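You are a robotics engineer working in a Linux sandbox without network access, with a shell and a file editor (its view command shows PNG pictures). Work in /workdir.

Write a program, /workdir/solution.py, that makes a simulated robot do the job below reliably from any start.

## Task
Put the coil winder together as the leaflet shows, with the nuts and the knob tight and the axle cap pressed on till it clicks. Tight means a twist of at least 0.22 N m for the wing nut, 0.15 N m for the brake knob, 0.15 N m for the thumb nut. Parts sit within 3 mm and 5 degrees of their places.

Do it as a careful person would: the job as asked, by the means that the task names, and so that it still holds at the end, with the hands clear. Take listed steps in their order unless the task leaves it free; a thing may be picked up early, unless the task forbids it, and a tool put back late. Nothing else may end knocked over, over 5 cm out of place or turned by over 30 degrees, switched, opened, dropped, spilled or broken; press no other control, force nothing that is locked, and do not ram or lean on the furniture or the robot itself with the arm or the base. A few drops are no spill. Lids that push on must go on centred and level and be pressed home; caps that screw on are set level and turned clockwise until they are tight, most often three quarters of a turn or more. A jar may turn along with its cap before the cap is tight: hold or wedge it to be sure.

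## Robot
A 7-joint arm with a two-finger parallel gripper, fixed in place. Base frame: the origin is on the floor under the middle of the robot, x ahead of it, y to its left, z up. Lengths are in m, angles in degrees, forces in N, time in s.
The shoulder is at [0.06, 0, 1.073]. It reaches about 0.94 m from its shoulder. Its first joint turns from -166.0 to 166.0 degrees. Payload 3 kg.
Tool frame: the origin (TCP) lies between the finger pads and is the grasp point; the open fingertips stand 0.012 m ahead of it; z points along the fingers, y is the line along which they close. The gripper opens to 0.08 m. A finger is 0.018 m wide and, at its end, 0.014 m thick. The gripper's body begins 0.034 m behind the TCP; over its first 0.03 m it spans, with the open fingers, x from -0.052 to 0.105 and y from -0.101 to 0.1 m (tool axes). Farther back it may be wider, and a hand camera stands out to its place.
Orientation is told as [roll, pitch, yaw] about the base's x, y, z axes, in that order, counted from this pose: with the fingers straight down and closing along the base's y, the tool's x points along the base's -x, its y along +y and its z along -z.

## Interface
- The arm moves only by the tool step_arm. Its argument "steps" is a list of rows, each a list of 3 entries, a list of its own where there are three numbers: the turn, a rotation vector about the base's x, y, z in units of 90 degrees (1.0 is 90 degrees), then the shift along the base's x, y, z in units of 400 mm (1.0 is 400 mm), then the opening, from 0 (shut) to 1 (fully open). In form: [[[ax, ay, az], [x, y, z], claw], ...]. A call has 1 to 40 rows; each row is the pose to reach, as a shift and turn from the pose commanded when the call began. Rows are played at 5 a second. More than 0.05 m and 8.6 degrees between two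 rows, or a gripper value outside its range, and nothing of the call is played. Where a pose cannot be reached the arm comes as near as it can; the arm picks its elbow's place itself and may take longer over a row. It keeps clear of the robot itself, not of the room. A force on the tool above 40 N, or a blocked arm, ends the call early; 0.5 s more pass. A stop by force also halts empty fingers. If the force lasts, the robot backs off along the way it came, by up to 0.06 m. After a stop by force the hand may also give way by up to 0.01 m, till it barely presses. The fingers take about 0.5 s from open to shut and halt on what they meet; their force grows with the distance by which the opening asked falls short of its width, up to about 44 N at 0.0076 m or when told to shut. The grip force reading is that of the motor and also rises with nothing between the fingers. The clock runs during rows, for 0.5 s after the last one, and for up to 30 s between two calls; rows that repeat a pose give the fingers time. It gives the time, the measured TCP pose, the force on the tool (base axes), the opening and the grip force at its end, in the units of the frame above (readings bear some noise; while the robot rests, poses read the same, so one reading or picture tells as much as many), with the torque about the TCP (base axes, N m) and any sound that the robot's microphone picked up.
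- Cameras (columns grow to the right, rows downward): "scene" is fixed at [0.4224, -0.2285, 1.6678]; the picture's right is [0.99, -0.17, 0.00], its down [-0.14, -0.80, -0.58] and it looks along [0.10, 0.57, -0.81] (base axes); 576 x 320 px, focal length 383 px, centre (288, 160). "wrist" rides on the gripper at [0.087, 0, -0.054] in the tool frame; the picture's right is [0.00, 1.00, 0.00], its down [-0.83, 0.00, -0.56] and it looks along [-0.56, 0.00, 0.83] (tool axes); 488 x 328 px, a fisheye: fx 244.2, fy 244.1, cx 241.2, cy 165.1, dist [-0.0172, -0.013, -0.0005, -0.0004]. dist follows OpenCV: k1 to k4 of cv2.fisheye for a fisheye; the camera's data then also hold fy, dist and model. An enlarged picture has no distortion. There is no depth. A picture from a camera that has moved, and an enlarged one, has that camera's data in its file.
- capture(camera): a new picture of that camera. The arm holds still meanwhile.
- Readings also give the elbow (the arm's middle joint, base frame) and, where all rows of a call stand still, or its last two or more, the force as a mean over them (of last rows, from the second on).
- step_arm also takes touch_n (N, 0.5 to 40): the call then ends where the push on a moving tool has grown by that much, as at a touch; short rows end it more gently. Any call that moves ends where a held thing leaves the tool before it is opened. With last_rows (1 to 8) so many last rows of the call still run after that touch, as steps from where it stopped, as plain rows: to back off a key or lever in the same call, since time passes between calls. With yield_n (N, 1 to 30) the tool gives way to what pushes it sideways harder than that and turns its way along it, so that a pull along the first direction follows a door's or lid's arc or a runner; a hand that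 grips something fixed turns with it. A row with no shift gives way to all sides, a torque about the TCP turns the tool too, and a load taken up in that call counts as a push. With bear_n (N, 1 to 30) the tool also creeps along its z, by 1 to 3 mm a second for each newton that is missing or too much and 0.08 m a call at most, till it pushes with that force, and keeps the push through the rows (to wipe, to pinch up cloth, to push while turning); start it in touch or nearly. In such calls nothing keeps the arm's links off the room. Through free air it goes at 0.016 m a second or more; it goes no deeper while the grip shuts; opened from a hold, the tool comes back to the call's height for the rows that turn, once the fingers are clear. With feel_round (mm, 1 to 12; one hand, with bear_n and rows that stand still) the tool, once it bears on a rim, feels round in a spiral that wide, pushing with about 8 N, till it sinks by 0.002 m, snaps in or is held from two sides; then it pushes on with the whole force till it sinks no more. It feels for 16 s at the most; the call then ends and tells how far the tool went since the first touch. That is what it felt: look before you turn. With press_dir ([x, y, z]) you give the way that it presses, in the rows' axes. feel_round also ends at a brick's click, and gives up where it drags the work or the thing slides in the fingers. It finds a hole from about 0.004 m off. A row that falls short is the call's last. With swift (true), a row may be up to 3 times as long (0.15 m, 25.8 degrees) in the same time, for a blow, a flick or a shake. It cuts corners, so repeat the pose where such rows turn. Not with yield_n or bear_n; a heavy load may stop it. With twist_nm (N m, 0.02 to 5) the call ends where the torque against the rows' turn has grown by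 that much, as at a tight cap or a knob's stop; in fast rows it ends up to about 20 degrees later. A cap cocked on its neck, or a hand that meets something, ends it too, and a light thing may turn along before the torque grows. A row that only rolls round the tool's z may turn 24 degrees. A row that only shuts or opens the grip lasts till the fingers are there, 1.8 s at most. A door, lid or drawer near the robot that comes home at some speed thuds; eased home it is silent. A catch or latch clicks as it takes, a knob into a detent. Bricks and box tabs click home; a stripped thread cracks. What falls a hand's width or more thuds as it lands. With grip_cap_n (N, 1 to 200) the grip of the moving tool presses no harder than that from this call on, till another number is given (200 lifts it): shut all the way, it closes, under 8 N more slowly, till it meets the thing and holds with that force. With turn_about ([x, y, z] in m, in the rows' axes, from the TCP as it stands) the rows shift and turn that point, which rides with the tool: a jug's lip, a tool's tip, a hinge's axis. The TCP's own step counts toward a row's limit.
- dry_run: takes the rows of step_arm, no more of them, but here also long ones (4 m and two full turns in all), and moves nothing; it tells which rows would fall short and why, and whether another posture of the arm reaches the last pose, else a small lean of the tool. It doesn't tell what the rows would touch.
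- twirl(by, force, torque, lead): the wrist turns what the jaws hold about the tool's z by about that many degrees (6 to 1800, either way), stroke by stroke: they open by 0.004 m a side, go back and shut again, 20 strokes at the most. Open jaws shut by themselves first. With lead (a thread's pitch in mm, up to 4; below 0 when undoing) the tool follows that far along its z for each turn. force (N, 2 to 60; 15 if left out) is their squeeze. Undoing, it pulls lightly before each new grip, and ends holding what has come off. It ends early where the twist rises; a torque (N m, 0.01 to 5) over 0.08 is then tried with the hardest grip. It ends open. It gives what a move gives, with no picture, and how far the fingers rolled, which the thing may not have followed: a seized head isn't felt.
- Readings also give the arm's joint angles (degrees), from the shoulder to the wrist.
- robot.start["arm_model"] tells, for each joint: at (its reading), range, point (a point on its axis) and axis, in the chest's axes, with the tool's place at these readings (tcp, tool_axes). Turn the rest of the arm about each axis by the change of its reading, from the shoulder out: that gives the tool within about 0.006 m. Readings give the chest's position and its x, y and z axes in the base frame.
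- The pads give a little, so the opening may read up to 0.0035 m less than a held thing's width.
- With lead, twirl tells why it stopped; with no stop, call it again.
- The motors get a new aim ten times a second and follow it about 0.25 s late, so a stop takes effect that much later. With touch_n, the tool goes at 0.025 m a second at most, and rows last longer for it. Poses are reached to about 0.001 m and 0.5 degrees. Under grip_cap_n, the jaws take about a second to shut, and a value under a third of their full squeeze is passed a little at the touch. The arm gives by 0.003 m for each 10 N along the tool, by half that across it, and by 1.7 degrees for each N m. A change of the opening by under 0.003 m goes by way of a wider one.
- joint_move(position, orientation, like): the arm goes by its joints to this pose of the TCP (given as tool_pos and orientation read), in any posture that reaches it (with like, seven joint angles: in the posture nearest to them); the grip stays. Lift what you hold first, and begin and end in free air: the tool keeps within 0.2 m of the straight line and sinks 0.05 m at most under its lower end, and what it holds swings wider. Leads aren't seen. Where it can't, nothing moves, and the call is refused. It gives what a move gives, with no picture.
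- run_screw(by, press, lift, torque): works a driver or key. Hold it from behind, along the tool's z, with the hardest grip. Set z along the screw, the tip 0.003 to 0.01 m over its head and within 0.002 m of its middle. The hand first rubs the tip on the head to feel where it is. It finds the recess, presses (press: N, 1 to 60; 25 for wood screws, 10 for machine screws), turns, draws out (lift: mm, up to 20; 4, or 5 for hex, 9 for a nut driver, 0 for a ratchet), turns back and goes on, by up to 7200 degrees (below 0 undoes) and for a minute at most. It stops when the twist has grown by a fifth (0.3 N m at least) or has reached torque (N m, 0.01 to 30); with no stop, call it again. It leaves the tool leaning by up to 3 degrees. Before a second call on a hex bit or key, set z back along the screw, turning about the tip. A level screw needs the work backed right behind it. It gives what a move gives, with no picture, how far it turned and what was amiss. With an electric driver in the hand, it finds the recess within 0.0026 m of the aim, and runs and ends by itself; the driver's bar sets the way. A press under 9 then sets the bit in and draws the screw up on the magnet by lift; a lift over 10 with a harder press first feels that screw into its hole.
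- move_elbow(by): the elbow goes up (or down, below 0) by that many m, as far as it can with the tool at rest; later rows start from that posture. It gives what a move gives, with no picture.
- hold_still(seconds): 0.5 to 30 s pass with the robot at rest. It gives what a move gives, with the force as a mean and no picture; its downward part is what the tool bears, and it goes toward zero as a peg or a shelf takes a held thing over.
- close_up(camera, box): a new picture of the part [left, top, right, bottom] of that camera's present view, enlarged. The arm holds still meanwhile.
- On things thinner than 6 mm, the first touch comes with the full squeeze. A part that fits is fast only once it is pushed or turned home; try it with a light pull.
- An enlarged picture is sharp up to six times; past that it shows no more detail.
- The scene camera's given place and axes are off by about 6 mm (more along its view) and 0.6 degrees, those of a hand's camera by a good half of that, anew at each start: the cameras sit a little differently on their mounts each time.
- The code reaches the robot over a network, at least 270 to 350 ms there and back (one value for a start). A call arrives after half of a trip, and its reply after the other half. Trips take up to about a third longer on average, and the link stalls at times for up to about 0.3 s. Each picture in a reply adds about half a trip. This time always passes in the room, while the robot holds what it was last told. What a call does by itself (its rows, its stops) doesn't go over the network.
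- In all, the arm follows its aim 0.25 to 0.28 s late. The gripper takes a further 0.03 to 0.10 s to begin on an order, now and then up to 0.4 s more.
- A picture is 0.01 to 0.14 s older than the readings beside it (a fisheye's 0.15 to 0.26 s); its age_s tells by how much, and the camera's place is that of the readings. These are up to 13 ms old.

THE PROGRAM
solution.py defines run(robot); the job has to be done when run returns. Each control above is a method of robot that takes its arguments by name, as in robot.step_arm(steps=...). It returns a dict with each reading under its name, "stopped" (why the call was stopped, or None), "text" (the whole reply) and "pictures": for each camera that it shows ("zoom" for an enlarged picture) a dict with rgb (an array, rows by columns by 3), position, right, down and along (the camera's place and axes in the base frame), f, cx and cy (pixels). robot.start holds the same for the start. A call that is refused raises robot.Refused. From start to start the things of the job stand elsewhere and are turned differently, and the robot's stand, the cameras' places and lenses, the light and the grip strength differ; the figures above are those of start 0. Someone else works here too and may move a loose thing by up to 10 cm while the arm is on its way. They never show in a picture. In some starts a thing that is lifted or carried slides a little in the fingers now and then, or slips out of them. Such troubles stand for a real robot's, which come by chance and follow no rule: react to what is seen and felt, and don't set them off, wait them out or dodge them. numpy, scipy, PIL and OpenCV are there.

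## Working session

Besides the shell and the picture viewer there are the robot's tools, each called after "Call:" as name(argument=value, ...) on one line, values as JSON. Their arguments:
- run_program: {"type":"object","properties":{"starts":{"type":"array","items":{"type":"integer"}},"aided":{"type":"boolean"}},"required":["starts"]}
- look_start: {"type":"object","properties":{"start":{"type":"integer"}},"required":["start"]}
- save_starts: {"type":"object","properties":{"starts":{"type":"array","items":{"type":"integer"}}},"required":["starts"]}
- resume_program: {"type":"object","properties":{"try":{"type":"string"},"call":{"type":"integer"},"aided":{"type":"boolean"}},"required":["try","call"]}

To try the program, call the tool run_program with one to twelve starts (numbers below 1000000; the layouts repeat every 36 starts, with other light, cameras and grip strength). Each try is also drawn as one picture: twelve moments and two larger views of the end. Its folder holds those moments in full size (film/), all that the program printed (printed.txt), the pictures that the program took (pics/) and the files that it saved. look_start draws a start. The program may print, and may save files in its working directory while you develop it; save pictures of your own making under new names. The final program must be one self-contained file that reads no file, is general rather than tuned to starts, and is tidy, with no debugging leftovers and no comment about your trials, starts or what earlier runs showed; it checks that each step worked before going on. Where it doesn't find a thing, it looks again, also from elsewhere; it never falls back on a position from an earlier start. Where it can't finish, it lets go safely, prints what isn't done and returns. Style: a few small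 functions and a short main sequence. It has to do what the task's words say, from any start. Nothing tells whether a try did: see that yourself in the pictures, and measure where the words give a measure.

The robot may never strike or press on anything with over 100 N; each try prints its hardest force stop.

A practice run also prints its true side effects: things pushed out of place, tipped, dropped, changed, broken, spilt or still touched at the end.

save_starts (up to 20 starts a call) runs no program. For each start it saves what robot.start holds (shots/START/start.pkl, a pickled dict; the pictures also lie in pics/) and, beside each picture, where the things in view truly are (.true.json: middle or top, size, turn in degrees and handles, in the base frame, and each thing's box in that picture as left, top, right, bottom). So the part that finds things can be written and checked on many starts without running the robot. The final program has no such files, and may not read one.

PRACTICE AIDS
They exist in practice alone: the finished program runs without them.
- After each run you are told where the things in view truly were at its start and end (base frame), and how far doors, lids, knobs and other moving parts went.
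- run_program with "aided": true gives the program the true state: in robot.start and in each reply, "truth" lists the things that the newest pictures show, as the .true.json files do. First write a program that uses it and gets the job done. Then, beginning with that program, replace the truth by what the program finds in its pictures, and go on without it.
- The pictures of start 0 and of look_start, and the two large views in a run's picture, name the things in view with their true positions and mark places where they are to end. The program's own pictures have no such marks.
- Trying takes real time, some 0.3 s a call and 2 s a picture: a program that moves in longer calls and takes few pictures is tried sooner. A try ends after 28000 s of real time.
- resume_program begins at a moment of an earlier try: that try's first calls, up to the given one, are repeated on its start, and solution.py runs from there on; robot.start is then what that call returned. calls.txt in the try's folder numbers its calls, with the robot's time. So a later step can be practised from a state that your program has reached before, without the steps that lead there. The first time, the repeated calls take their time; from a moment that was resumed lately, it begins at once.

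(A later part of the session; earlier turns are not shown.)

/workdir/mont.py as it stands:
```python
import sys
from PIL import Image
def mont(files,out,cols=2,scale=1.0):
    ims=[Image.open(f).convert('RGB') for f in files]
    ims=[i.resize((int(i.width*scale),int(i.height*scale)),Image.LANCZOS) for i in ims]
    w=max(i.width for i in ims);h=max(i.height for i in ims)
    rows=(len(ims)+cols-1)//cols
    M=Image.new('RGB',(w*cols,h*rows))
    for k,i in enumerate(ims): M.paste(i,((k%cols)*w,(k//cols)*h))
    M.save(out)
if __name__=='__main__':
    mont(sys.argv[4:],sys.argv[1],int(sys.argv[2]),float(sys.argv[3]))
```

View /workdir/v/a.png

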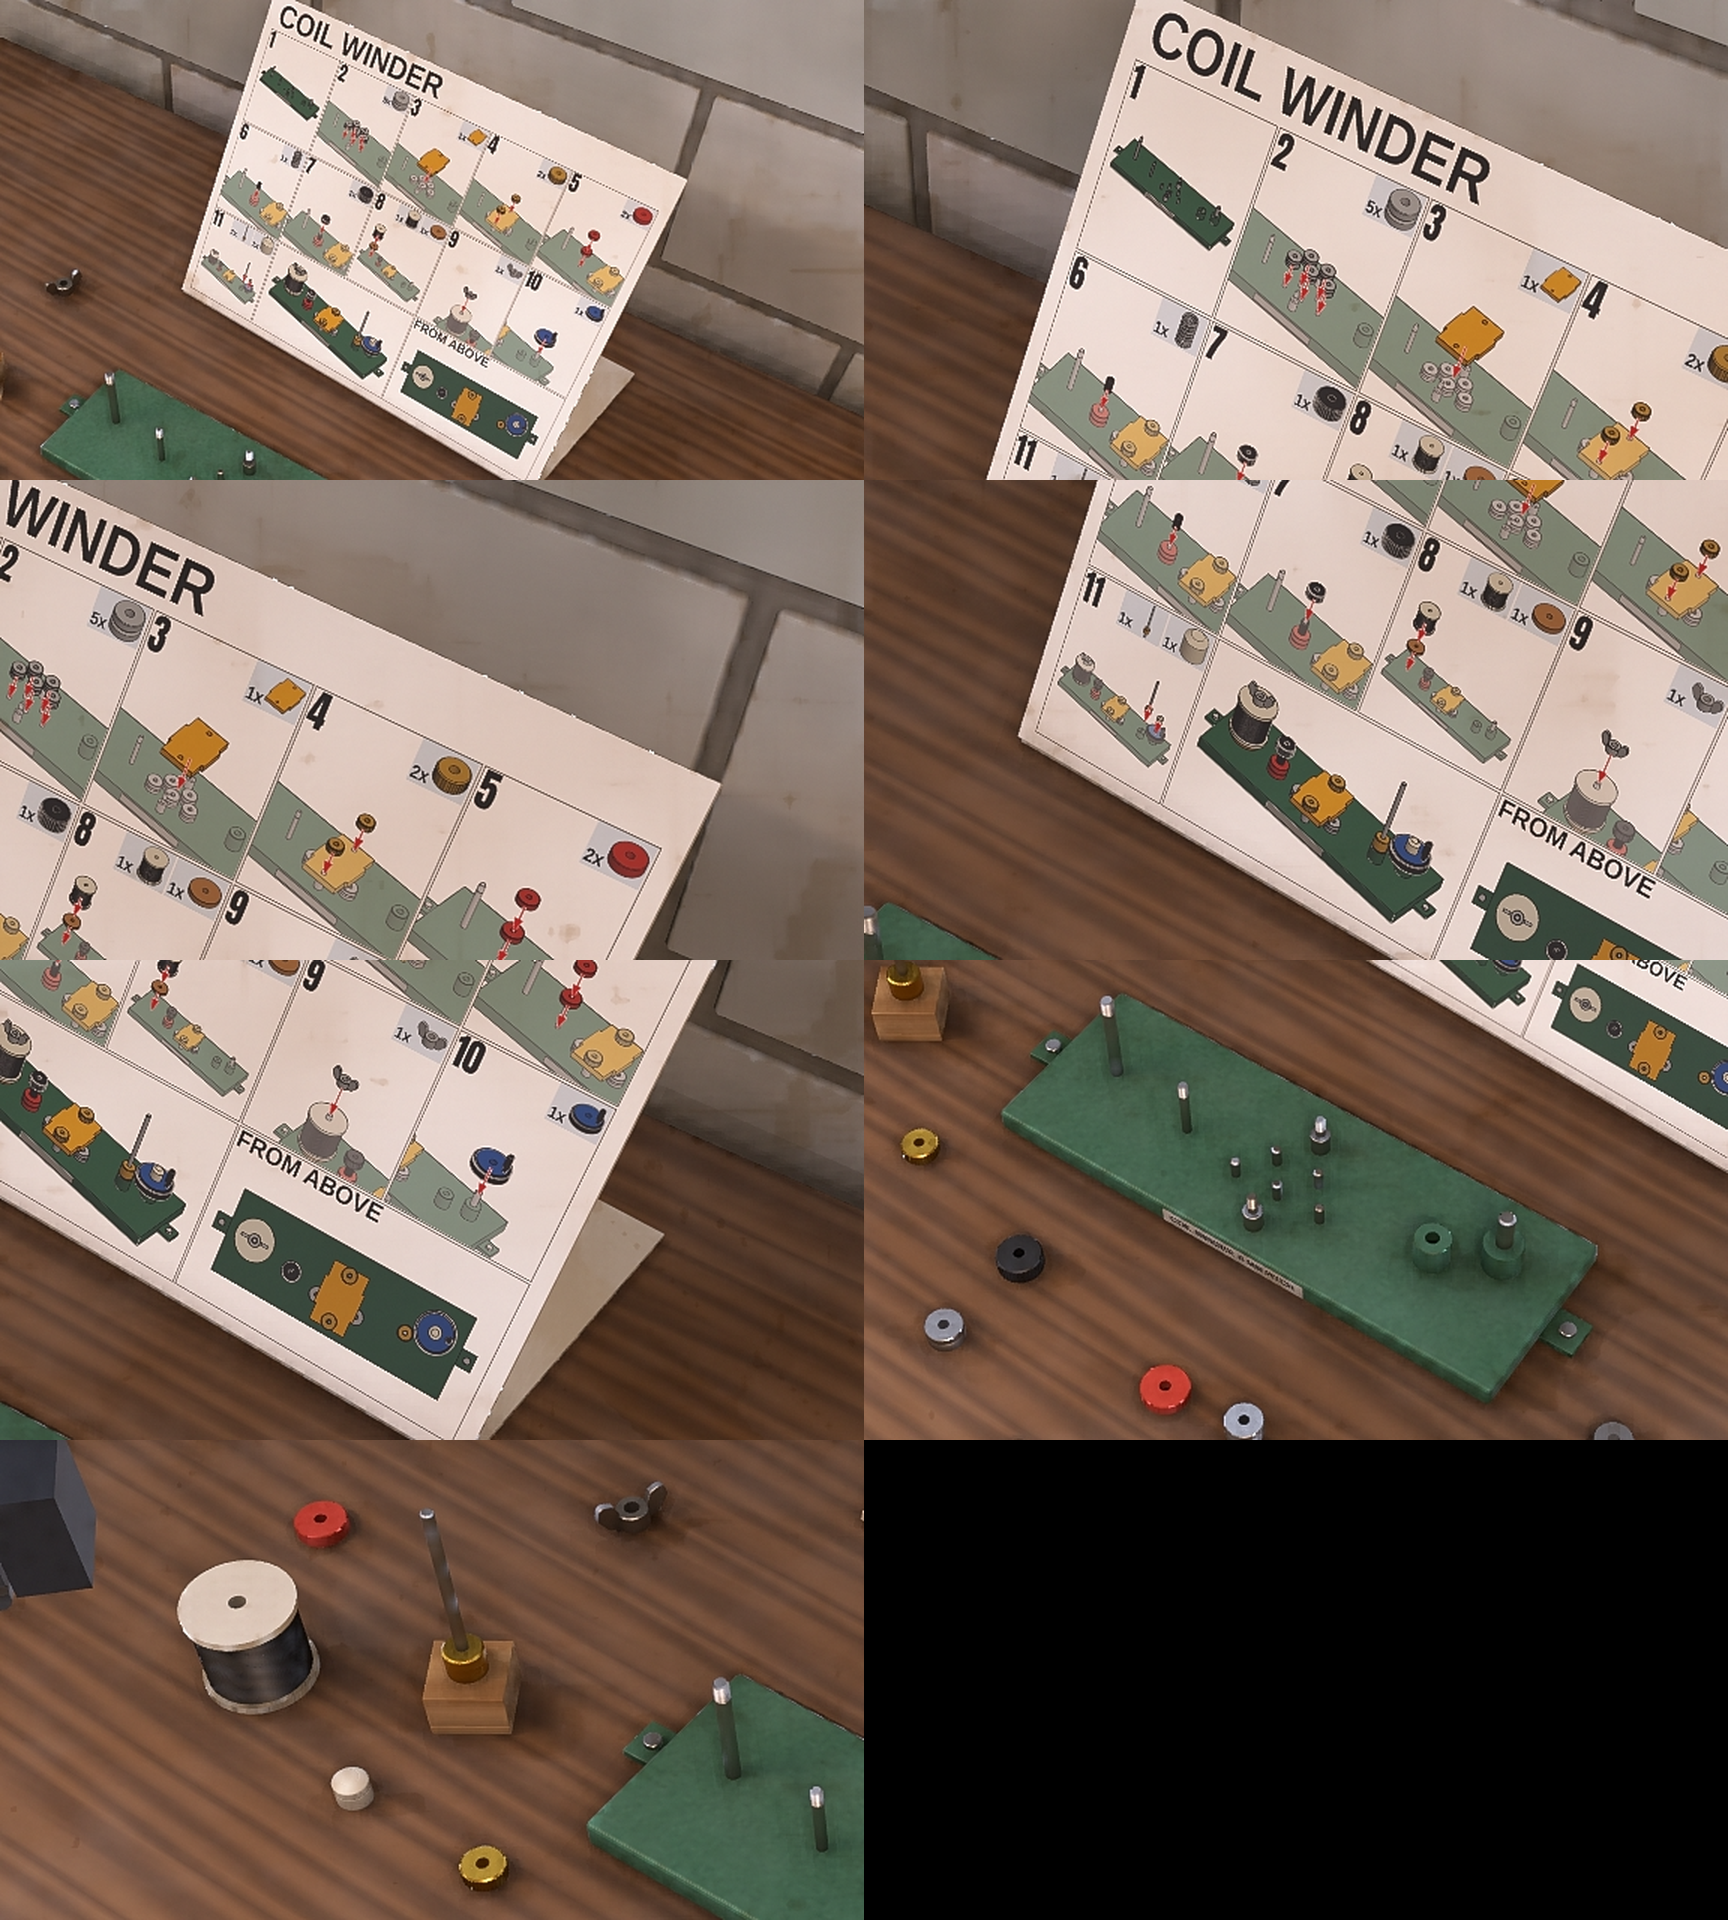

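View /workdir/runs/002_start0/film.png

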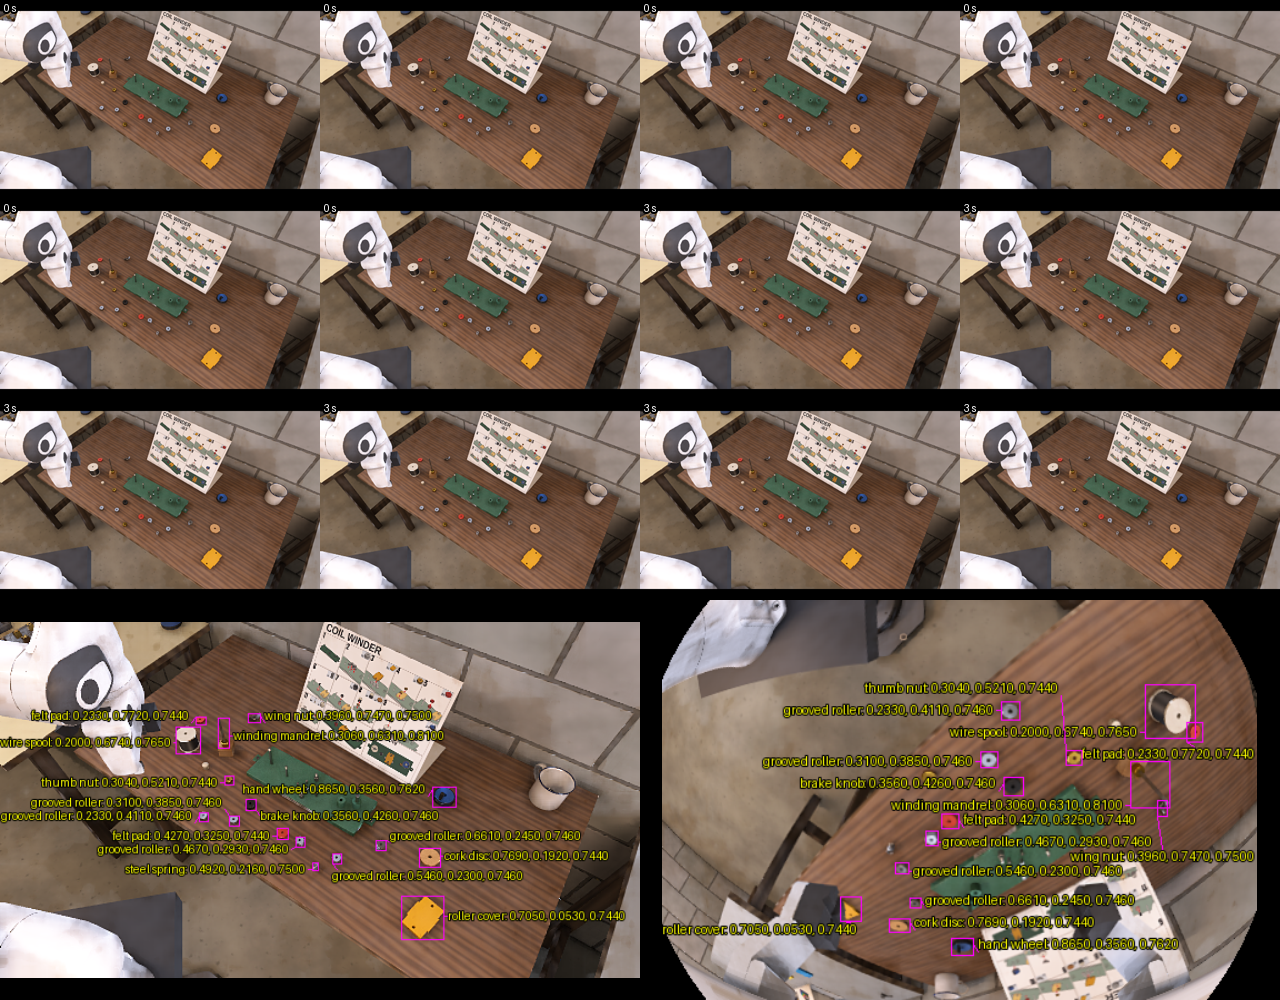

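```bash
cd /workdir; ls shots/1/pics; python3 - <<'E'
import pickle,json,numpy as np
from PIL import Image
for s in range(20):
    d=pickle.load(open(f'shots/{s}/start.pkl','rb'))
    p=d['pictures']['scene']; w=d['pictures']['wrist']
    Image.fromarray(p['rgb']).save(f'v/s{s:02d}.png');Image.fromarray(w['rgb']).save(f'v/w{s:02d}.png')
    t=json.load(open(f'shots/{s}/pics/000_scene.true.json'))['things']
    print(s,d['tool_pos'],d['orientation'],d['chest position'],p['position'],p['along'],p['f'],w['f'],w['cx'],w['cy'])
    from collections import Counter
    print('   ',sorted(Counter((x['name'],tuple(x['size']),x['foot_top_z'][0]) for x in t).items()))
E
python3 mont.py v/a.png 3 1 v/s0[0-9].png v/s1[01].png;python3 mont.py v/b.png 3 1 v/s1[2-9].png
```

```text
000_scene.json
000_scene.png
000_scene.true.json
000_wrist.json
000_wrist.png
000_wrist.true.json
0 [0.1949, 0.3362, 1.0984] [0.0, 0.0, 0.0] [-0.0, -0.0003, 1.0729] [ 0.4224 -0.2285  1.6678] [ 0.098   0.5732 -0.8135] 383.2 244.2 241.2 165.1
    [(('brake knob', (0.028, 0.028, 0.012), 0.74), 1), (('cork disc', (0.048, 0.048, 0.008), 0.74), 1), (('felt pad', (0.028, 0.028, 0.008), 0.74), 2), (('grooved roller', (0.022, 0.022, 0.012), 0.74), 5), (('hand wheel', (0.058, 0.058, 0.044), 0.74), 1), (('roller cover', (0.059, 0.086, 0.008), 0.74), 1), (('steel spring', (0.012, 0.012, 0.02), 0.74), 1), (('thumb nut', (0.023, 0.023, 0.009), 0.74), 1), (('winding mandrel', (0.021, 0.021, 0.124), 0.748), 1), (('wing nut', (0.042, 0.018, 0.02), 0.74), 1), (('wire spool', (0.058, 0.058, 0.05), 0.74), 1)]
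1 [0.4331, 0.2976, 1.0519] [0.0, 0.0, 0.0] [-0.0001, -0.0002, 1.0731] [-0.6816  0.3729  1.6484] [ 0.7916 -0.0687 -0.6072] 439.6 244.2 241.2 165.1
    [(('brake knob', (0.028, 0.028, 0.012), 0.74), 1), (('cork disc', (0.048, 0.048, 0.008), 0.74), 1), (('felt pad', (0.028, 0.028, 0.008), 0.74), 2), (('grooved roller', (0.022, 0.022, 0.012), 0.74), 5), (('hand wheel', (0.058, 0.058, 0.044), 0.74), 1), (('roller cover', (0.059, 0.086, 0.008), 0.74), 1), (('steel spring', (0.012, 0.012, 0.02), 0.74), 1), (('thumb nut', (0.023, 0.023, 0.009), 0.74), 1), (('winding mandrel', (0.021, 0.021, 0.124), 0.748), 1), (('wing nut', (0.042, 0.018, 0.02), 0.74), 1), (('wire spool', (0.058, 0.058, 0.05), 0.74), 1)]
2 [0.3584, 0.327, 1.1015] [0.0, 0.0, 0.0] [-0.0001, -0.0001, 1.0729] [-0.3004  0.3884  1.6891] [ 0.5656  0.1054 -0.8179] 439.6 244.2 241.2 165.1
    [(('brake knob', (0.028, 0.028, 0.012), 0.74), 1), (('cork disc', (0.048, 0.048, 0.008), 0.74), 1), (('felt pad', (0.028, 0.028, 0.008), 0.74), 2), (('grooved roller', (0.022, 0.022, 0.012), 0.74), 5), (('hand wheel', (0.058, 0.058, 0.044), 0.74), 1), (('roller cover', (0.059, 0.086, 0.008), 0.74), 1), (('steel spring', (0.012, 0.012, 0.02), 0.74), 1), (('thumb nut', (0.023, 0.023, 0.009), 0.74), 1), (('winding mandrel', (0.021, 0.021, 0.124), 0.748), 1), (('wing nut', (0.042, 0.018, 0.02), 0.74), 1), (('wire spool', (0.058, 0.058, 0.05), 0.74), 1)]
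3 [0.395, 0.112, 1.0871] [0.0, 0.0, 0.0] [-0.0, 0.0001, 1.0731] [-0.3955  0.5087  1.5473] [ 0.6897 -0.1476 -0.7089] 329.6 244.2 241.2 165.1
    [(('brake knob', (0.028, 0.028, 0.012), 0.74), 1), (('cork disc', (0.048, 0.048, 0.008), 0.74), 1), (('felt pad', (0.028, 0.028, 0.008), 0.74), 2), (('grooved roller', (0.022, 0.022, 0.012), 0.74), 5), (('hand wheel', (0.058, 0.058, 0.044), 0.74), 1), (('roller cover', (0.059, 0.086, 0.008), 0.74), 1), (('steel spring', (0.012, 0.012, 0.02), 0.74), 1), (('thumb nut', (0.023, 0.023, 0.009), 0.74), 1), (('winding mandrel', (0.021, 0.021, 0.124), 0.748), 1), (('wing nut', (0.042, 0.018, 0.02), 0.74), 1), (('wire spool', (0.058, 0.058, 0.05), 0.74), 1)]
4 [0.4849, 0.0178, 1.022] [0.0, 0.0, 0.0] [-0.0001, -0.0, 1.0731] [0.2602 0.5446 1.6214] [ 0.3083 -0.4862 -0.8177] 290.9 244.2 241.2 165.1
    [(('brake knob', (0.028, 0.028, 0.012), 0.74), 1), (('cork disc', (0.048, 0.048, 0.008), 0.74), 1), (('felt pad', (0.028, 0.028, 0.008), 0.74), 2), (('grooved roller', (0.022, 0.022, 0.012), 0.74), 5), (('hand wheel', (0.058, 0.058, 0.044), 0.74), 1), (('roller cover', (0.059, 0.086, 0.008), 0.74), 1), (('steel spring', (0.012, 0.012, 0.02), 0.74), 1), (('thumb nut', (0.023, 0.023, 0.009), 0.74), 1), (('winding mandrel', (0.021, 0.021, 0.124), 0.748), 1), (('wing nut', (0.042, 0.018, 0.02), 0.74), 1), (('wire spool', (0.058, 0.058, 0.05), 0.74), 1)]
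5 [0.4214, 0.2407, 1.0471] [0.0, 0.0, 0.0] [-0.0001, 0.0001, 1.0732] [-0.3525  0.3924  1.4473] [ 0.7741 -0.0395 -0.6318] 349.7 244.2 241.2 165.1
    [(('brake knob', (0.028, 0.028, 0.012), 0.74), 1), (('cork disc', (0.048, 0.048, 0.008), 0.74), 1), (('felt pad', (0.028, 0.028, 0.008), 0.74), 2), (('grooved roller', (0.022, 0.022, 0.012), 0.74), 5), (('hand wheel', (0.058, 0.058, 0.044), 0.74), 1), (('roller cover', (0.059, 0.086, 0.008), 0.74), 1), (('steel spring', (0.012, 0.012, 0.02), 0.74), 1), (('thumb nut', (0.023, 0.023, 0.009), 0.74), 1), (('winding mandrel', (0.021, 0.021, 0.124), 0.748), 1), (('wing nut', (0.042, 0.018, 0.02), 0.74), 1), (('wire spool', (0.058, 0.058, 0.05), 0.74), 1)]
6 [0.3556, 0.3982, 1.0228] [0.0, 0.0, 0.0] [-0.0, -0.0, 1.073] [ 0.6775 -0.4929  1.8815] [-0.1194  0.6232 -0.7729] 439.6 244.2 241.2 165.1
    [(('brake knob', (0.028, 0.028, 0.012), 0.74), 1), (('cork disc', (0.048, 0.048, 0.008), 0.74), 1), (('felt pad', (0.028, 0.028, 0.008), 0.74), 2), (('grooved roller', (0.022, 0.022, 0.012), 0.74), 5), (('hand wheel', (0.058, 0.058, 0.044), 0.74), 1), (('roller cover', (0.059, 0.086, 0.008), 0.74), 1), (('steel spring', (0.012, 0.012, 0.02), 0.74), 1), (('thumb nut', (0.023, 0.023, 0.009), 0.74), 1), (('winding mandrel', (0.021, 0.021, 0.124), 0.748), 1), (('wing nut', (0.042, 0.018, 0.02), 0.74), 1), (('wire spool', (0.058, 0.058, 0.05), 0.74), 1)]
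7 [0.0979, 0.4822, 1.0934] [0.0, 0.0, 0.0] [0.0, -0.0, 1.073] [ 0.521 -0.229  1.691] [-0.0751  0.5943 -0.8007] 374.9 244.2 241.2 165.1
    [(('brake knob', (0.028, 0.028, 0.012), 0.74), 1), (('cork disc', (0.048, 0.048, 0.008), 0.74), 1), (('felt pad', (0.028, 0.028, 0.008), 0.74), 2), (('grooved roller', (0.022, 0.022, 0.012), 0.74), 5), (('hand wheel', (0.058, 0.058, 0.044), 0.74), 1), (('roller cover', (0.059, 0.086, 0.008), 0.74), 1), (('steel spring', (0.012, 0.012, 0.02), 0.74), 1), (('thumb nut', (0.023, 0.023, 0.009), 0.74), 1), (('winding mandrel', (0.021, 0.021, 0.124), 0.748), 1), (('wing nut', (0.042, 0.018, 0.02), 0.74), 1), (('wire spool', (0.058, 0.058, 0.05), 0.74), 1)]
8 [0.0565, 0.3698, 1.0784] [0.0, 0.0, 0.0] [0.0001, -0.0001, 1.0729] [-0.3778  0.674   1.9617] [ 0.5291 -0.221  -0.8193] 399.2 244.2 241.2 165.1
    [(('brake knob', (0.028, 0.028, 0.012), 0.74), 1), (('cork disc', (0.048, 0.048, 0.008), 0.74), 1), (('felt pad', (0.028, 0.028, 0.008), 0.74), 2), (('grooved roller', (0.022, 0.022, 0.012), 0.74), 5), (('hand wheel', (0.058, 0.058, 0.044), 0.74), 1), (('roller cover', (0.059, 0.086, 0.008), 0.74), 1), (('steel spring', (0.012, 0.012, 0.02), 0.74), 1), (('thumb nut', (0.023, 0.023, 0.009), 0.74), 1), (('winding mandrel', (0.021, 0.021, 0.124), 0.748), 1), (('wing nut', (0.042, 0.018, 0.02), 0.74), 1), (('wire spool', (0.058, 0.058, 0.05), 0.74), 1)]
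9 [0.3871, 0.0999, 1.0734] [0.0, 0.0, 0.0] [0.0, -0.0, 1.0731] [-0.4372  0.3353  1.385 ] [ 0.8397  0.0737 -0.538 ] 414.4 244.2 241.2 165.1
    [(('brake knob', (0.028, 0.028, 0.012), 0.74), 1), (('cork disc', (0.048, 0.048, 0.008), 0.74), 1), (('felt pad', (0.028, 0.028, 0.008), 0.74), 2), (('grooved roller', (0.022, 0.022, 0.012), 0.74), 5), (('hand wheel', (0.058, 0.058, 0.044), 0.74), 1), (('roller cover', (0.059, 0.086, 0.008), 0.74), 1), (('steel spring', (0.012, 0.012, 0.02), 0.74), 1), (('thumb nut', (0.023, 0.023, 0.009), 0.74), 1), (('winding mandrel', (0.021, 0.021, 0.124), 0.748), 1), (('wing nut', (0.042, 0.018, 0.02), 0.74), 1), (('wire spool', (0.058, 0.058, 0.05), 0.74), 1)]
10 [0.2755, -0.4191, 1.0287] [0.0, 0.0, 0.0] [0.0, 0.0, 1.0731] [0.3387 0.4978 1.5962] [ 0.0706 -0.704  -0.7067] 439.6 244.2 241.2 165.1
    [(('brake knob', (0.028, 0.028, 0.012), 0.74), 1), (('cork disc', (0.048, 0.048, 0.008), 0.74), 1), (('felt pad', (0.028, 0.028, 0.008), 0.74), 2), (('grooved roller', (0.022, 0.022, 0.012), 0.74), 5), (('hand wheel', (0.058, 0.058, 0.044), 0.74), 1), (('roller cover', (0.059, 0.086, 0.008), 0.74), 1), (('steel spring', (0.012, 0.012, 0.02), 0.74), 1), (('thumb nut', (0.023, 0.023, 0.009), 0.74), 1), (('winding mandrel', (0.021, 0.021, 0.124), 0.748), 1), (('wing nut', (0.042, 0.018, 0.02), 0.74), 1), (('wire spool', (0.058, 0.058, 0.05), 0.74), 1)]
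11 [0.4151, 0.1395, 1.0883] [0.0, 0.1, 0.0] [-0.0002, 0.0001, 1.073] [0.2522 0.7861 1.3018] [ 0.2089 -0.8483 -0.4866] 390.9 244.2 241.2 165.1
    [(('brake knob', (0.028, 0.028, 0.012), 0.74), 1), (('cork disc', (0.048, 0.048, 0.008), 0.74), 1), (('felt pad', (0.028, 0.028, 0.008), 0.74), 2), (('grooved roller', (0.022, 0.022, 0.012), 0.74), 5), (('hand wheel', (0.058, 0.058, 0.044), 0.74), 1), (('roller cover', (0.059, 0.086, 0.008), 0.74), 1), (('steel spring', (0.012, 0.012, 0.02), 0.74), 1), (('thumb nut', (0.023, 0.023, 0.009), 0.74), 1), (('winding mandrel', (0.021, 0.021, 0.124), 0.748), 1), (('wing nut', (0.042, 0.018, 0.02), 0.74), 1), (('wire spool', (0.058, 0.058, 0.05), 0.74), 1)]
12 [0.4211, 0.111, 1.0802] [0.0, 0.0, 0.0] [-0.0001, -0.0, 1.0731] [-0.4978  0.8579  1.791 ] [ 0.6097 -0.2956 -0.7354] 427.8 244.2 241.2 165.1
    [(('brake knob', (0.028, 0.028, 0.012), 0.74), 1), (('cork disc', (0.048, 0.048, 0.008), 0.74), 1), (('felt pad', (0.028, 0.028, 0.008), 0.74), 2), (('grooved roller', (0.022, 0.022, 0.012), 0.74), 5), (('hand wheel', (0.058, 0.058, 0.044), 0.74), 1), (('roller cover', (0.059, 0.086, 0.008), 0.74), 1), (('steel spring', (0.012, 0.012, 0.02), 0.74), 1), (('thumb nut', (0.023, 0.023, 0.009), 0.74), 1), (('winding mandrel', (0.021, 0.021, 0.124), 0.748), 1), (('wing nut', (0.042, 0.018, 0.02), 0.74), 1), (('wire spool', (0.058, 0.058, 0.05), 0.74), 1)]
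13 [0.4955, -0.1042, 1.038] [0.0, 0.0, 0.0] [0.0, 0.0001, 1.0731] [0.1951 0.5531 1.417 ] [ 0.5204 -0.6019 -0.6057] 424.0 244.2 241.2 165.1
    [(('brake knob', (0.028, 0.028, 0.012), 0.74), 1), (('cork disc', (0.048, 0.048, 0.008), 0.74), 1), (('felt pad', (0.028, 0.028, 0.008), 0.74), 2), (('grooved roller', (0.022, 0.022, 0.012), 0.74), 5), (('hand wheel', (0.058, 0.058, 0.044), 0.74), 1), (('roller cover', (0.059, 0.086, 0.008), 0.74), 1), (('steel spring', (0.012, 0.012, 0.02), 0.74), 1), (('thumb nut', (0.023, 0.023, 0.009), 0.74), 1), (('winding mandrel', (0.021, 0.021, 0.124), 0.748), 1), (('wing nut', (0.042, 0.018, 0.02), 0.74), 1), (('wire spool', (0.058, 0.058, 0.05), 0.74), 1)]
14 [0.1275, 0.5264, 1.0847] [0.1, 0.0, 0.0] [-0.0001, 0.0001, 1.0731] [ 0.4702 -0.6207  1.7676] [-0.0948  0.7327 -0.674 ] 439.6 244.2 241.2 165.1
    [(('brake knob', (0.028, 0.028, 0.012), 0.74), 1), (('cork disc', (0.048, 0.048, 0.008), 0.74), 1), (('felt pad', (0.028, 0.028, 0.008), 0.74), 2), (('grooved roller', (0.022, 0.022, 0.012), 0.74), 5), (('hand wheel', (0.058, 0.058, 0.044), 0.74), 1), (('roller cover', (0.059, 0.086, 0.008), 0.74), 1), (('steel spring', (0.012, 0.012, 0.02), 0.74), 1), (('thumb nut', (0.023, 0.023, 0.009), 0.74), 1), (('winding mandrel', (0.021, 0.021, 0.124), 0.748), 1), (('wing nut', (0.042, 0.018, 0.02), 0.74), 1), (('wire spool', (0.058, 0.058, 0.05), 0.74), 1)]
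15 [0.1144, 0.4298, 1.0935] [0.0, 0.0, 0.0] [0.0, 0.0001, 1.073] [ 0.6417 -0.2941  1.5267] [-0.2682  0.6931 -0.6691] 341.6 244.2 241.2 165.1
    [(('brake knob', (0.028, 0.028, 0.012), 0.74), 1), (('cork disc', (0.048, 0.048, 0.008), 0.74), 1), (('felt pad', (0.028, 0.028, 0.008), 0.74), 2), (('grooved roller', (0.022, 0.022, 0.012), 0.74), 5), (('hand wheel', (0.058, 0.058, 0.044), 0.74), 1), (('roller cover', (0.059, 0.086, 0.008), 0.74), 1), (('steel spring', (0.012, 0.012, 0.02), 0.74), 1), (('thumb nut', (0.023, 0.023, 0.009), 0.74), 1), (('winding mandrel', (0.021, 0.021, 0.124), 0.748), 1), (('wing nut', (0.042, 0.018, 0.02), 0.74), 1), (('wire spool', (0.058, 0.058, 0.05), 0.74), 1)]
16 [0.4524, 0.2255, 1.0727] [0.0, 0.0, 0.0] [0.0002, -0.0, 1.0731] [ 0.5008 -0.4114  1.5207] [-0.0261  0.7195 -0.694 ] 430.5 244.2 241.2 165.1
    [(('brake knob', (0.028, 0.028, 0.012), 0.74), 1), (('cork disc', (0.048, 0.048, 0.008), 0.74), 1), (('felt pad', (0.028, 0.028, 0.008), 0.74), 2), (('grooved roller', (0.022, 0.022, 0.012), 0.74), 5), (('hand wheel', (0.058, 0.058, 0.044), 0.74), 1), (('roller cover', (0.059, 0.086, 0.008), 0.74), 1), (('steel spring', (0.012, 0.012, 0.02), 0.74), 1), (('thumb nut', (0.023, 0.023, 0.009), 0.74), 1), (('winding mandrel', (0.021, 0.021, 0.124), 0.748), 1), (('wing nut', (0.042, 0.018, 0.02), 0.74), 1), (('wire spool', (0.058, 0.058, 0.05), 0.74), 1)]
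17 [0.2433, 0.3414, 1.0384] [0.0, 0.0, 0.0] [-0.0002, -0.0001, 1.073] [ 0.2293 -0.3848  1.5696] [ 0.1704  0.7022 -0.6913] 439.6 244.2 241.2 165.1
    [(('brake knob', (0.028, 0.028, 0.012), 0.74), 1), (('cork disc', (0.048, 0.048, 0.008), 0.74), 1), (('felt pad', (0.028, 0.028, 0.008), 0.74), 2), (('grooved roller', (0.022, 0.022, 0.012), 0.74), 5), (('hand wheel', (0.058, 0.058, 0.044), 0.74), 1), (('roller cover', (0.059, 0.086, 0.008), 0.74), 1), (('steel spring', (0.012, 0.012, 0.02), 0.74), 1), (('thumb nut', (0.023, 0.023, 0.009), 0.74), 1), (('winding mandrel', (0.021, 0.021, 0.124), 0.748), 1), (('wing nut', (0.042, 0.018, 0.02), 0.74), 1), (('wire spool', (0.058, 0.058, 0.05), 0.74), 1)]
18 [0.4911, 0.0593, 1.0519] [0.0, 0.0, 0.0] [-0.0, -0.0001, 1.073] [-0.3102  0.5505  1.4535] [ 0.7494 -0.189  -0.6346] 348.1 244.2 241.2 165.1
    [(('brake knob', (0.028, 0.028, 0.012), 0.74), 1), (('cork disc', (0.048, 0.048, 0.008), 0.74), 1), (('felt pad', (0.028, 0.028, 0.008), 0.74), 2), (('grooved roller', (0.022, 0.022, 0.012), 0.74), 5), (('hand wheel', (0.058, 0.058, 0.044), 0.74), 1), (('roller cover', (0.059, 0.086, 0.008), 0.74), 1), (('steel spring', (0.012, 0.012, 0.02), 0.74), 1), (('thumb nut', (0.023, 0.023, 0.009), 0.74), 1), (('winding mandrel', (0.021, 0.021, 0.124), 0.748), 1), (('wing nut', (0.042, 0.018, 0.02), 0.74), 1), (('wire spool', (0.058, 0.058, 0.05), 0.74), 1)]
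19 [0.0593, 0.4036, 1.0909] [0.0, 0.0, 0.0] [0.0001, 0.0001, 1.073] [ 0.7264 -0.3873  1.4156] [-0.2717  0.7622 -0.5875] 350.7 244.2 241.2 165.1
    [(('brake knob', (0.028, 0.028, 0.012), 0.74), 1), (('cork disc', (0.048, 0.048, 0.008), 0.74), 1), (('felt pad', (0.028, 0.028, 0.008), 0.74), 2), (('grooved roller', (0.022, 0.022, 0.012), 0.74), 5), (('hand wheel', (0.058, 0.058, 0.044), 0.74), 1), (('roller cover', (0.059, 0.086, 0.008), 0.74), 1), (('thumb nut', (0.023, 0.023, 0.009), 0.74), 2), (('winding mandrel', (0.021, 0.021, 0.124), 0.748), 1), (('wing nut', (0.042, 0.018, 0.02), 0.74), 1), (('wire spool', (0.058, 0.058, 0.05), 0.74), 1)]
```

View /workdir/v/a.png

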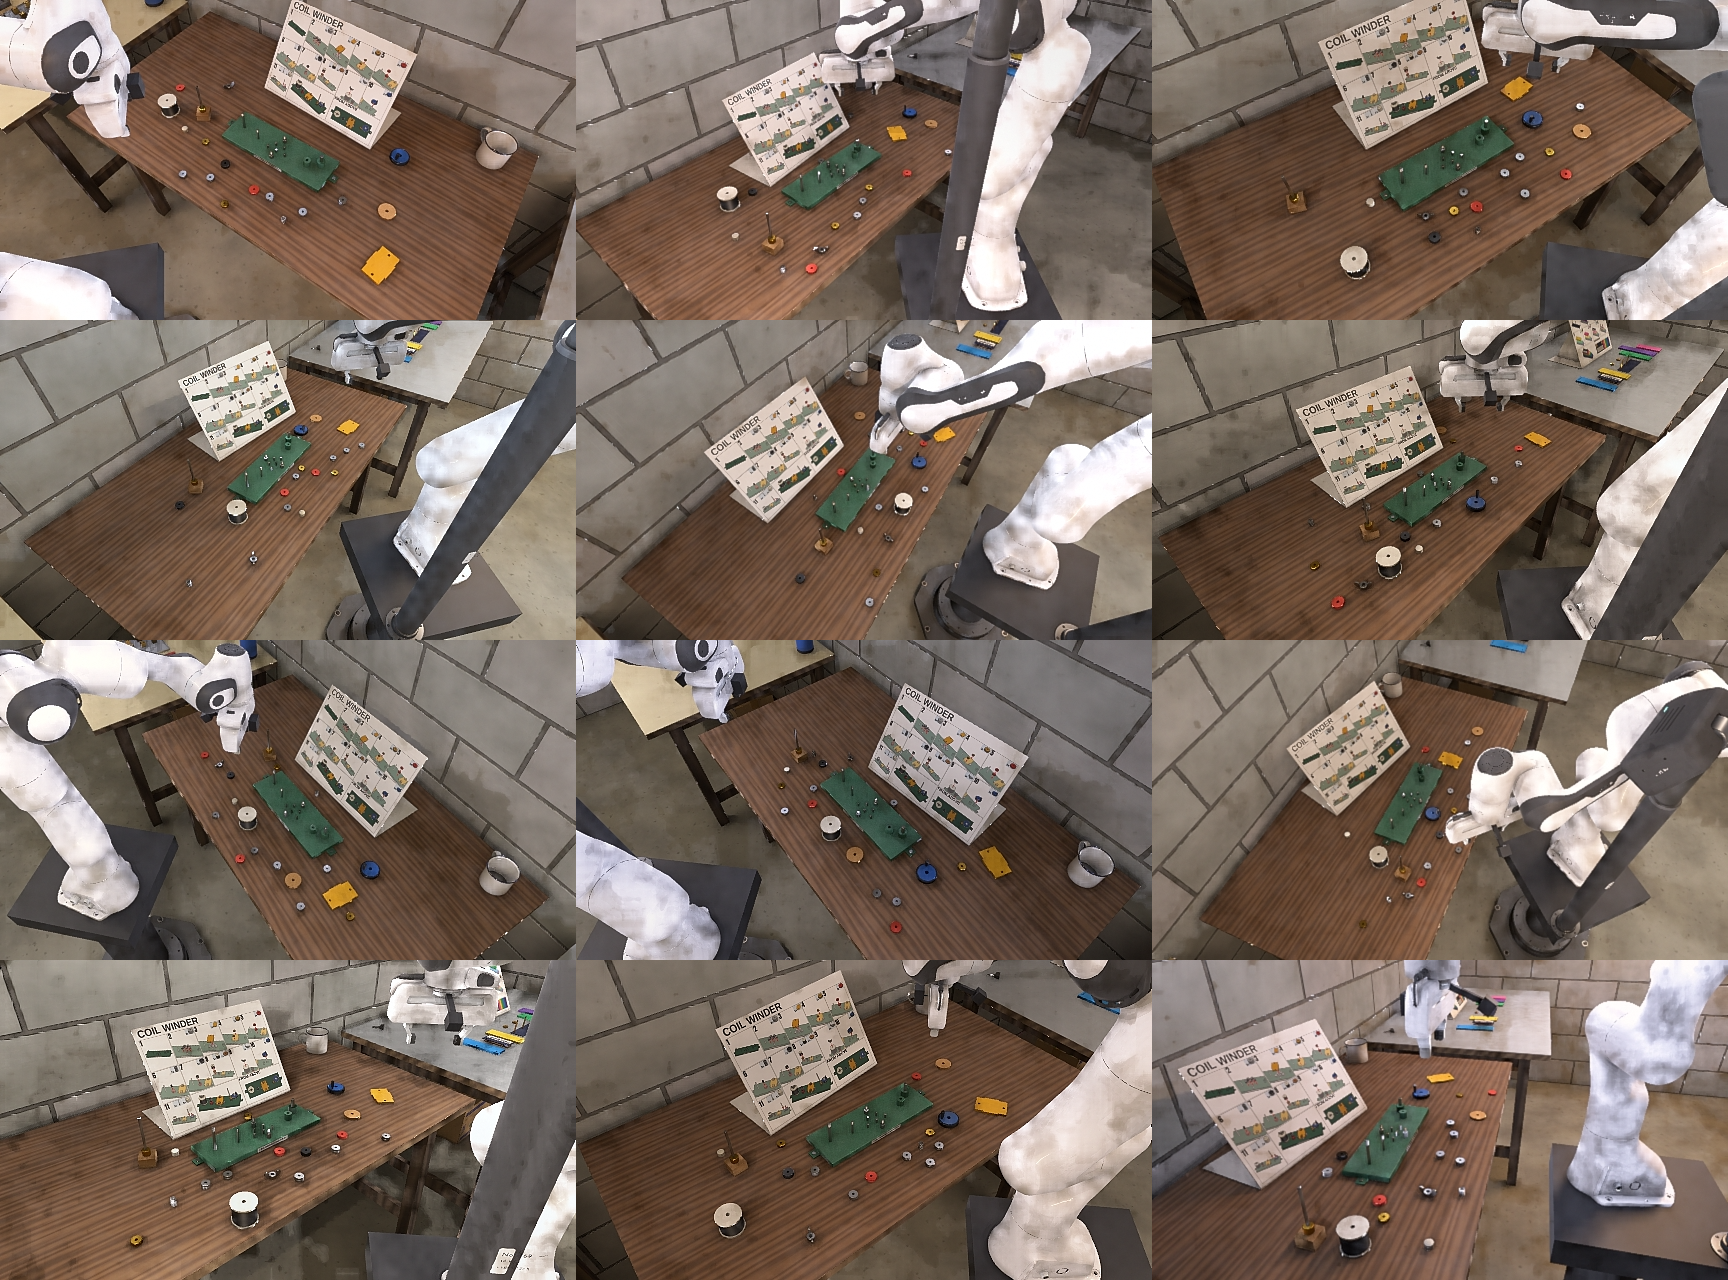

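View /workdir/v/b.png

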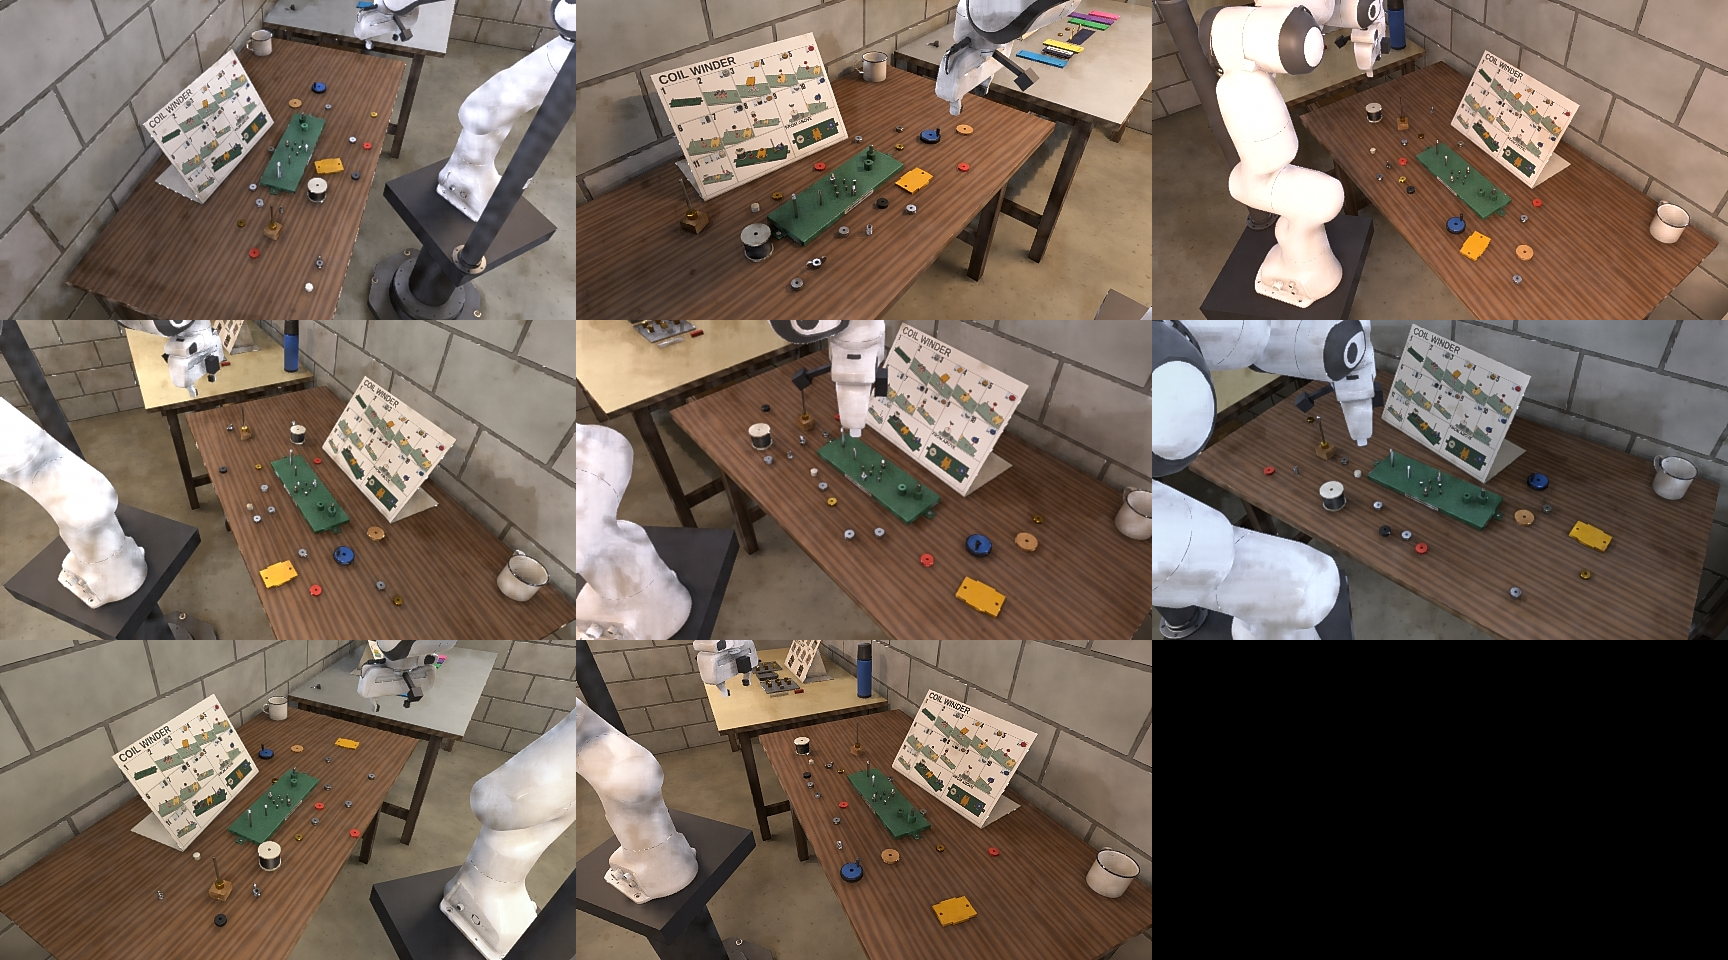

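```bash
cd /workdir; python3 - <<'E'
import pickle,json,numpy as np
for s in range(20):
    t=json.load(open(f'shots/{s}/pics/000_scene.true.json'))['things']
    t2=json.load(open(f'shots/{s}/pics/000_wrist.true.json'))['things']
    al={(x['name'],tuple(x['centre'])) for x in t+t2}
    r=sorted([(round(float(np.hypot(c[0]-.06,c[1])),2),n.split()[-1]) for n,c in al])
    az=[np.degrees(np.arctan2(c[1],c[0]-.06)) for n,c in al]
    P=np.array([c[:2] for n,c in al]); D=np.linalg.norm(P[:,None]-P[None],axis=2)+np.eye(len(P))
    print(s,len(al),r[:1],r[-5:],int(min(az)),int(max(az)),D.min().round(3), {n for n,c in al}-{x['name'] for x in t})
E
python3 -c "
import cv2,scipy,numpy,sys;print(cv2.__version__,scipy.__version__,numpy.__version__,sys.version)"; pip list 2>/dev/null; which gcc g++ cc
```

```text
0 16 [(0.45, 'roller')] [(0.69, 'spool'), (0.73, 'disc'), (0.79, 'pad'), (0.82, 'nut'), (0.88, 'wheel')] 4 78 0.051 set()
1 16 [(0.37, 'roller')] [(0.66, 'disc'), (0.71, 'knob'), (0.74, 'spool'), (0.74, 'wheel'), (0.8, 'roller')] -2 89 0.064 set()
2 16 [(0.35, 'pad')] [(0.54, 'wheel'), (0.55, 'roller'), (0.64, 'spool'), (0.66, 'cover'), (0.83, 'mandrel')] 15 93 0.05 set()
3 16 [(0.4, 'pad')] [(0.61, 'wheel'), (0.65, 'disc'), (0.67, 'spring'), (0.73, 'mandrel'), (0.75, 'knob')] 3 90 0.048 set()
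4 16 [(0.32, 'roller')] [(0.61, 'pad'), (0.65, 'knob'), (0.65, 'roller'), (0.65, 'spring'), (0.77, 'disc')] -44 52 0.082 set()
5 16 [(0.41, 'wheel')] [(0.65, 'roller'), (0.67, 'cover'), (0.68, 'nut'), (0.76, 'spring'), (0.82, 'disc')] -3 86 0.065 set()
6 16 [(0.37, 'pad')] [(0.65, 'cover'), (0.67, 'nut'), (0.69, 'mandrel'), (0.7, 'spring'), (0.74, 'wheel')] 5 81 0.05 set()
7 16 [(0.44, 'roller')] [(0.66, 'mandrel'), (0.67, 'roller'), (0.69, 'spring'), (0.73, 'nut'), (0.82, 'cover')] 11 79 0.05 set()
8 16 [(0.39, 'roller')] [(0.62, 'disc'), (0.64, 'spring'), (0.66, 'spool'), (0.68, 'pad'), (0.74, 'nut')] 5 88 0.06 set()
9 16 [(0.44, 'roller')] [(0.65, 'spring'), (0.67, 'nut'), (0.69, 'cover'), (0.76, 'wheel'), (0.79, 'mandrel')] 10 86 0.056 set()
10 16 [(0.29, 'roller')] [(0.6, 'pad'), (0.63, 'nut'), (0.63, 'spool'), (0.64, 'disc'), (0.69, 'mandrel')] -86 2 0.047 set()
11 16 [(0.32, 'roller')] [(0.61, 'wheel'), (0.62, 'knob'), (0.63, 'roller'), (0.64, 'mandrel'), (0.68, 'cover')] -53 34 0.056 set()
12 16 [(0.32, 'pad')] [(0.64, 'wheel'), (0.65, 'disc'), (0.66, 'roller'), (0.69, 'pad'), (0.7, 'nut')] 16 96 0.054 set()
13 16 [(0.51, 'roller')] [(0.78, 'nut'), (0.78, 'pad'), (0.79, 'roller'), (0.81, 'roller'), (0.89, 'mandrel')] -36 24 0.054 set()
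14 16 [(0.39, 'knob')] [(0.68, 'mandrel'), (0.68, 'roller'), (0.69, 'pad'), (0.71, 'spool'), (0.8, 'spring')] 5 90 0.052 set()
15 16 [(0.4, 'roller')] [(0.71, 'disc'), (0.72, 'nut'), (0.73, 'pad'), (0.78, 'spool'), (0.86, 'spring')] 16 94 0.055 set()
16 16 [(0.43, 'roller')] [(0.66, 'mandrel'), (0.69, 'wheel'), (0.7, 'knob'), (0.73, 'pad'), (0.8, 'disc')] 5 84 0.057 set()
17 16 [(0.36, 'knob')] [(0.67, 'roller'), (0.7, 'cover'), (0.73, 'wheel'), (0.8, 'nut'), (0.8, 'nut')] 8 96 0.05 set()
18 16 [(0.34, 'pad')] [(0.68, 'roller'), (0.75, 'spring'), (0.76, 'cover'), (0.8, 'disc'), (0.83, 'wheel')] 2 81 0.074 set()
19 16 [(0.46, 'roller')] [(0.71, 'nut'), (0.72, 'roller'), (0.73, 'roller'), (0.78, 'mandrel'), (0.85, 'pad')] 11 88 0.053 set()
4.12.0 1.16.1 2.3.5 3.13.15 (main, Aug  5 2026, 12:25:43) [GCC 15.3.0]which: no gcc in (/usr/local/sbin:/usr/local/bin:/usr/sbin:/usr/bin:/sbin:/bin)
which: no g++ in (/usr/local/sbin:/usr/local/bin:/usr/sbin:/usr/bin:/sbin:/bin)
which: no cc in (/usr/local/sbin:/usr/local/bin:/usr/sbin:/usr/bin:/sbin:/bin)
```

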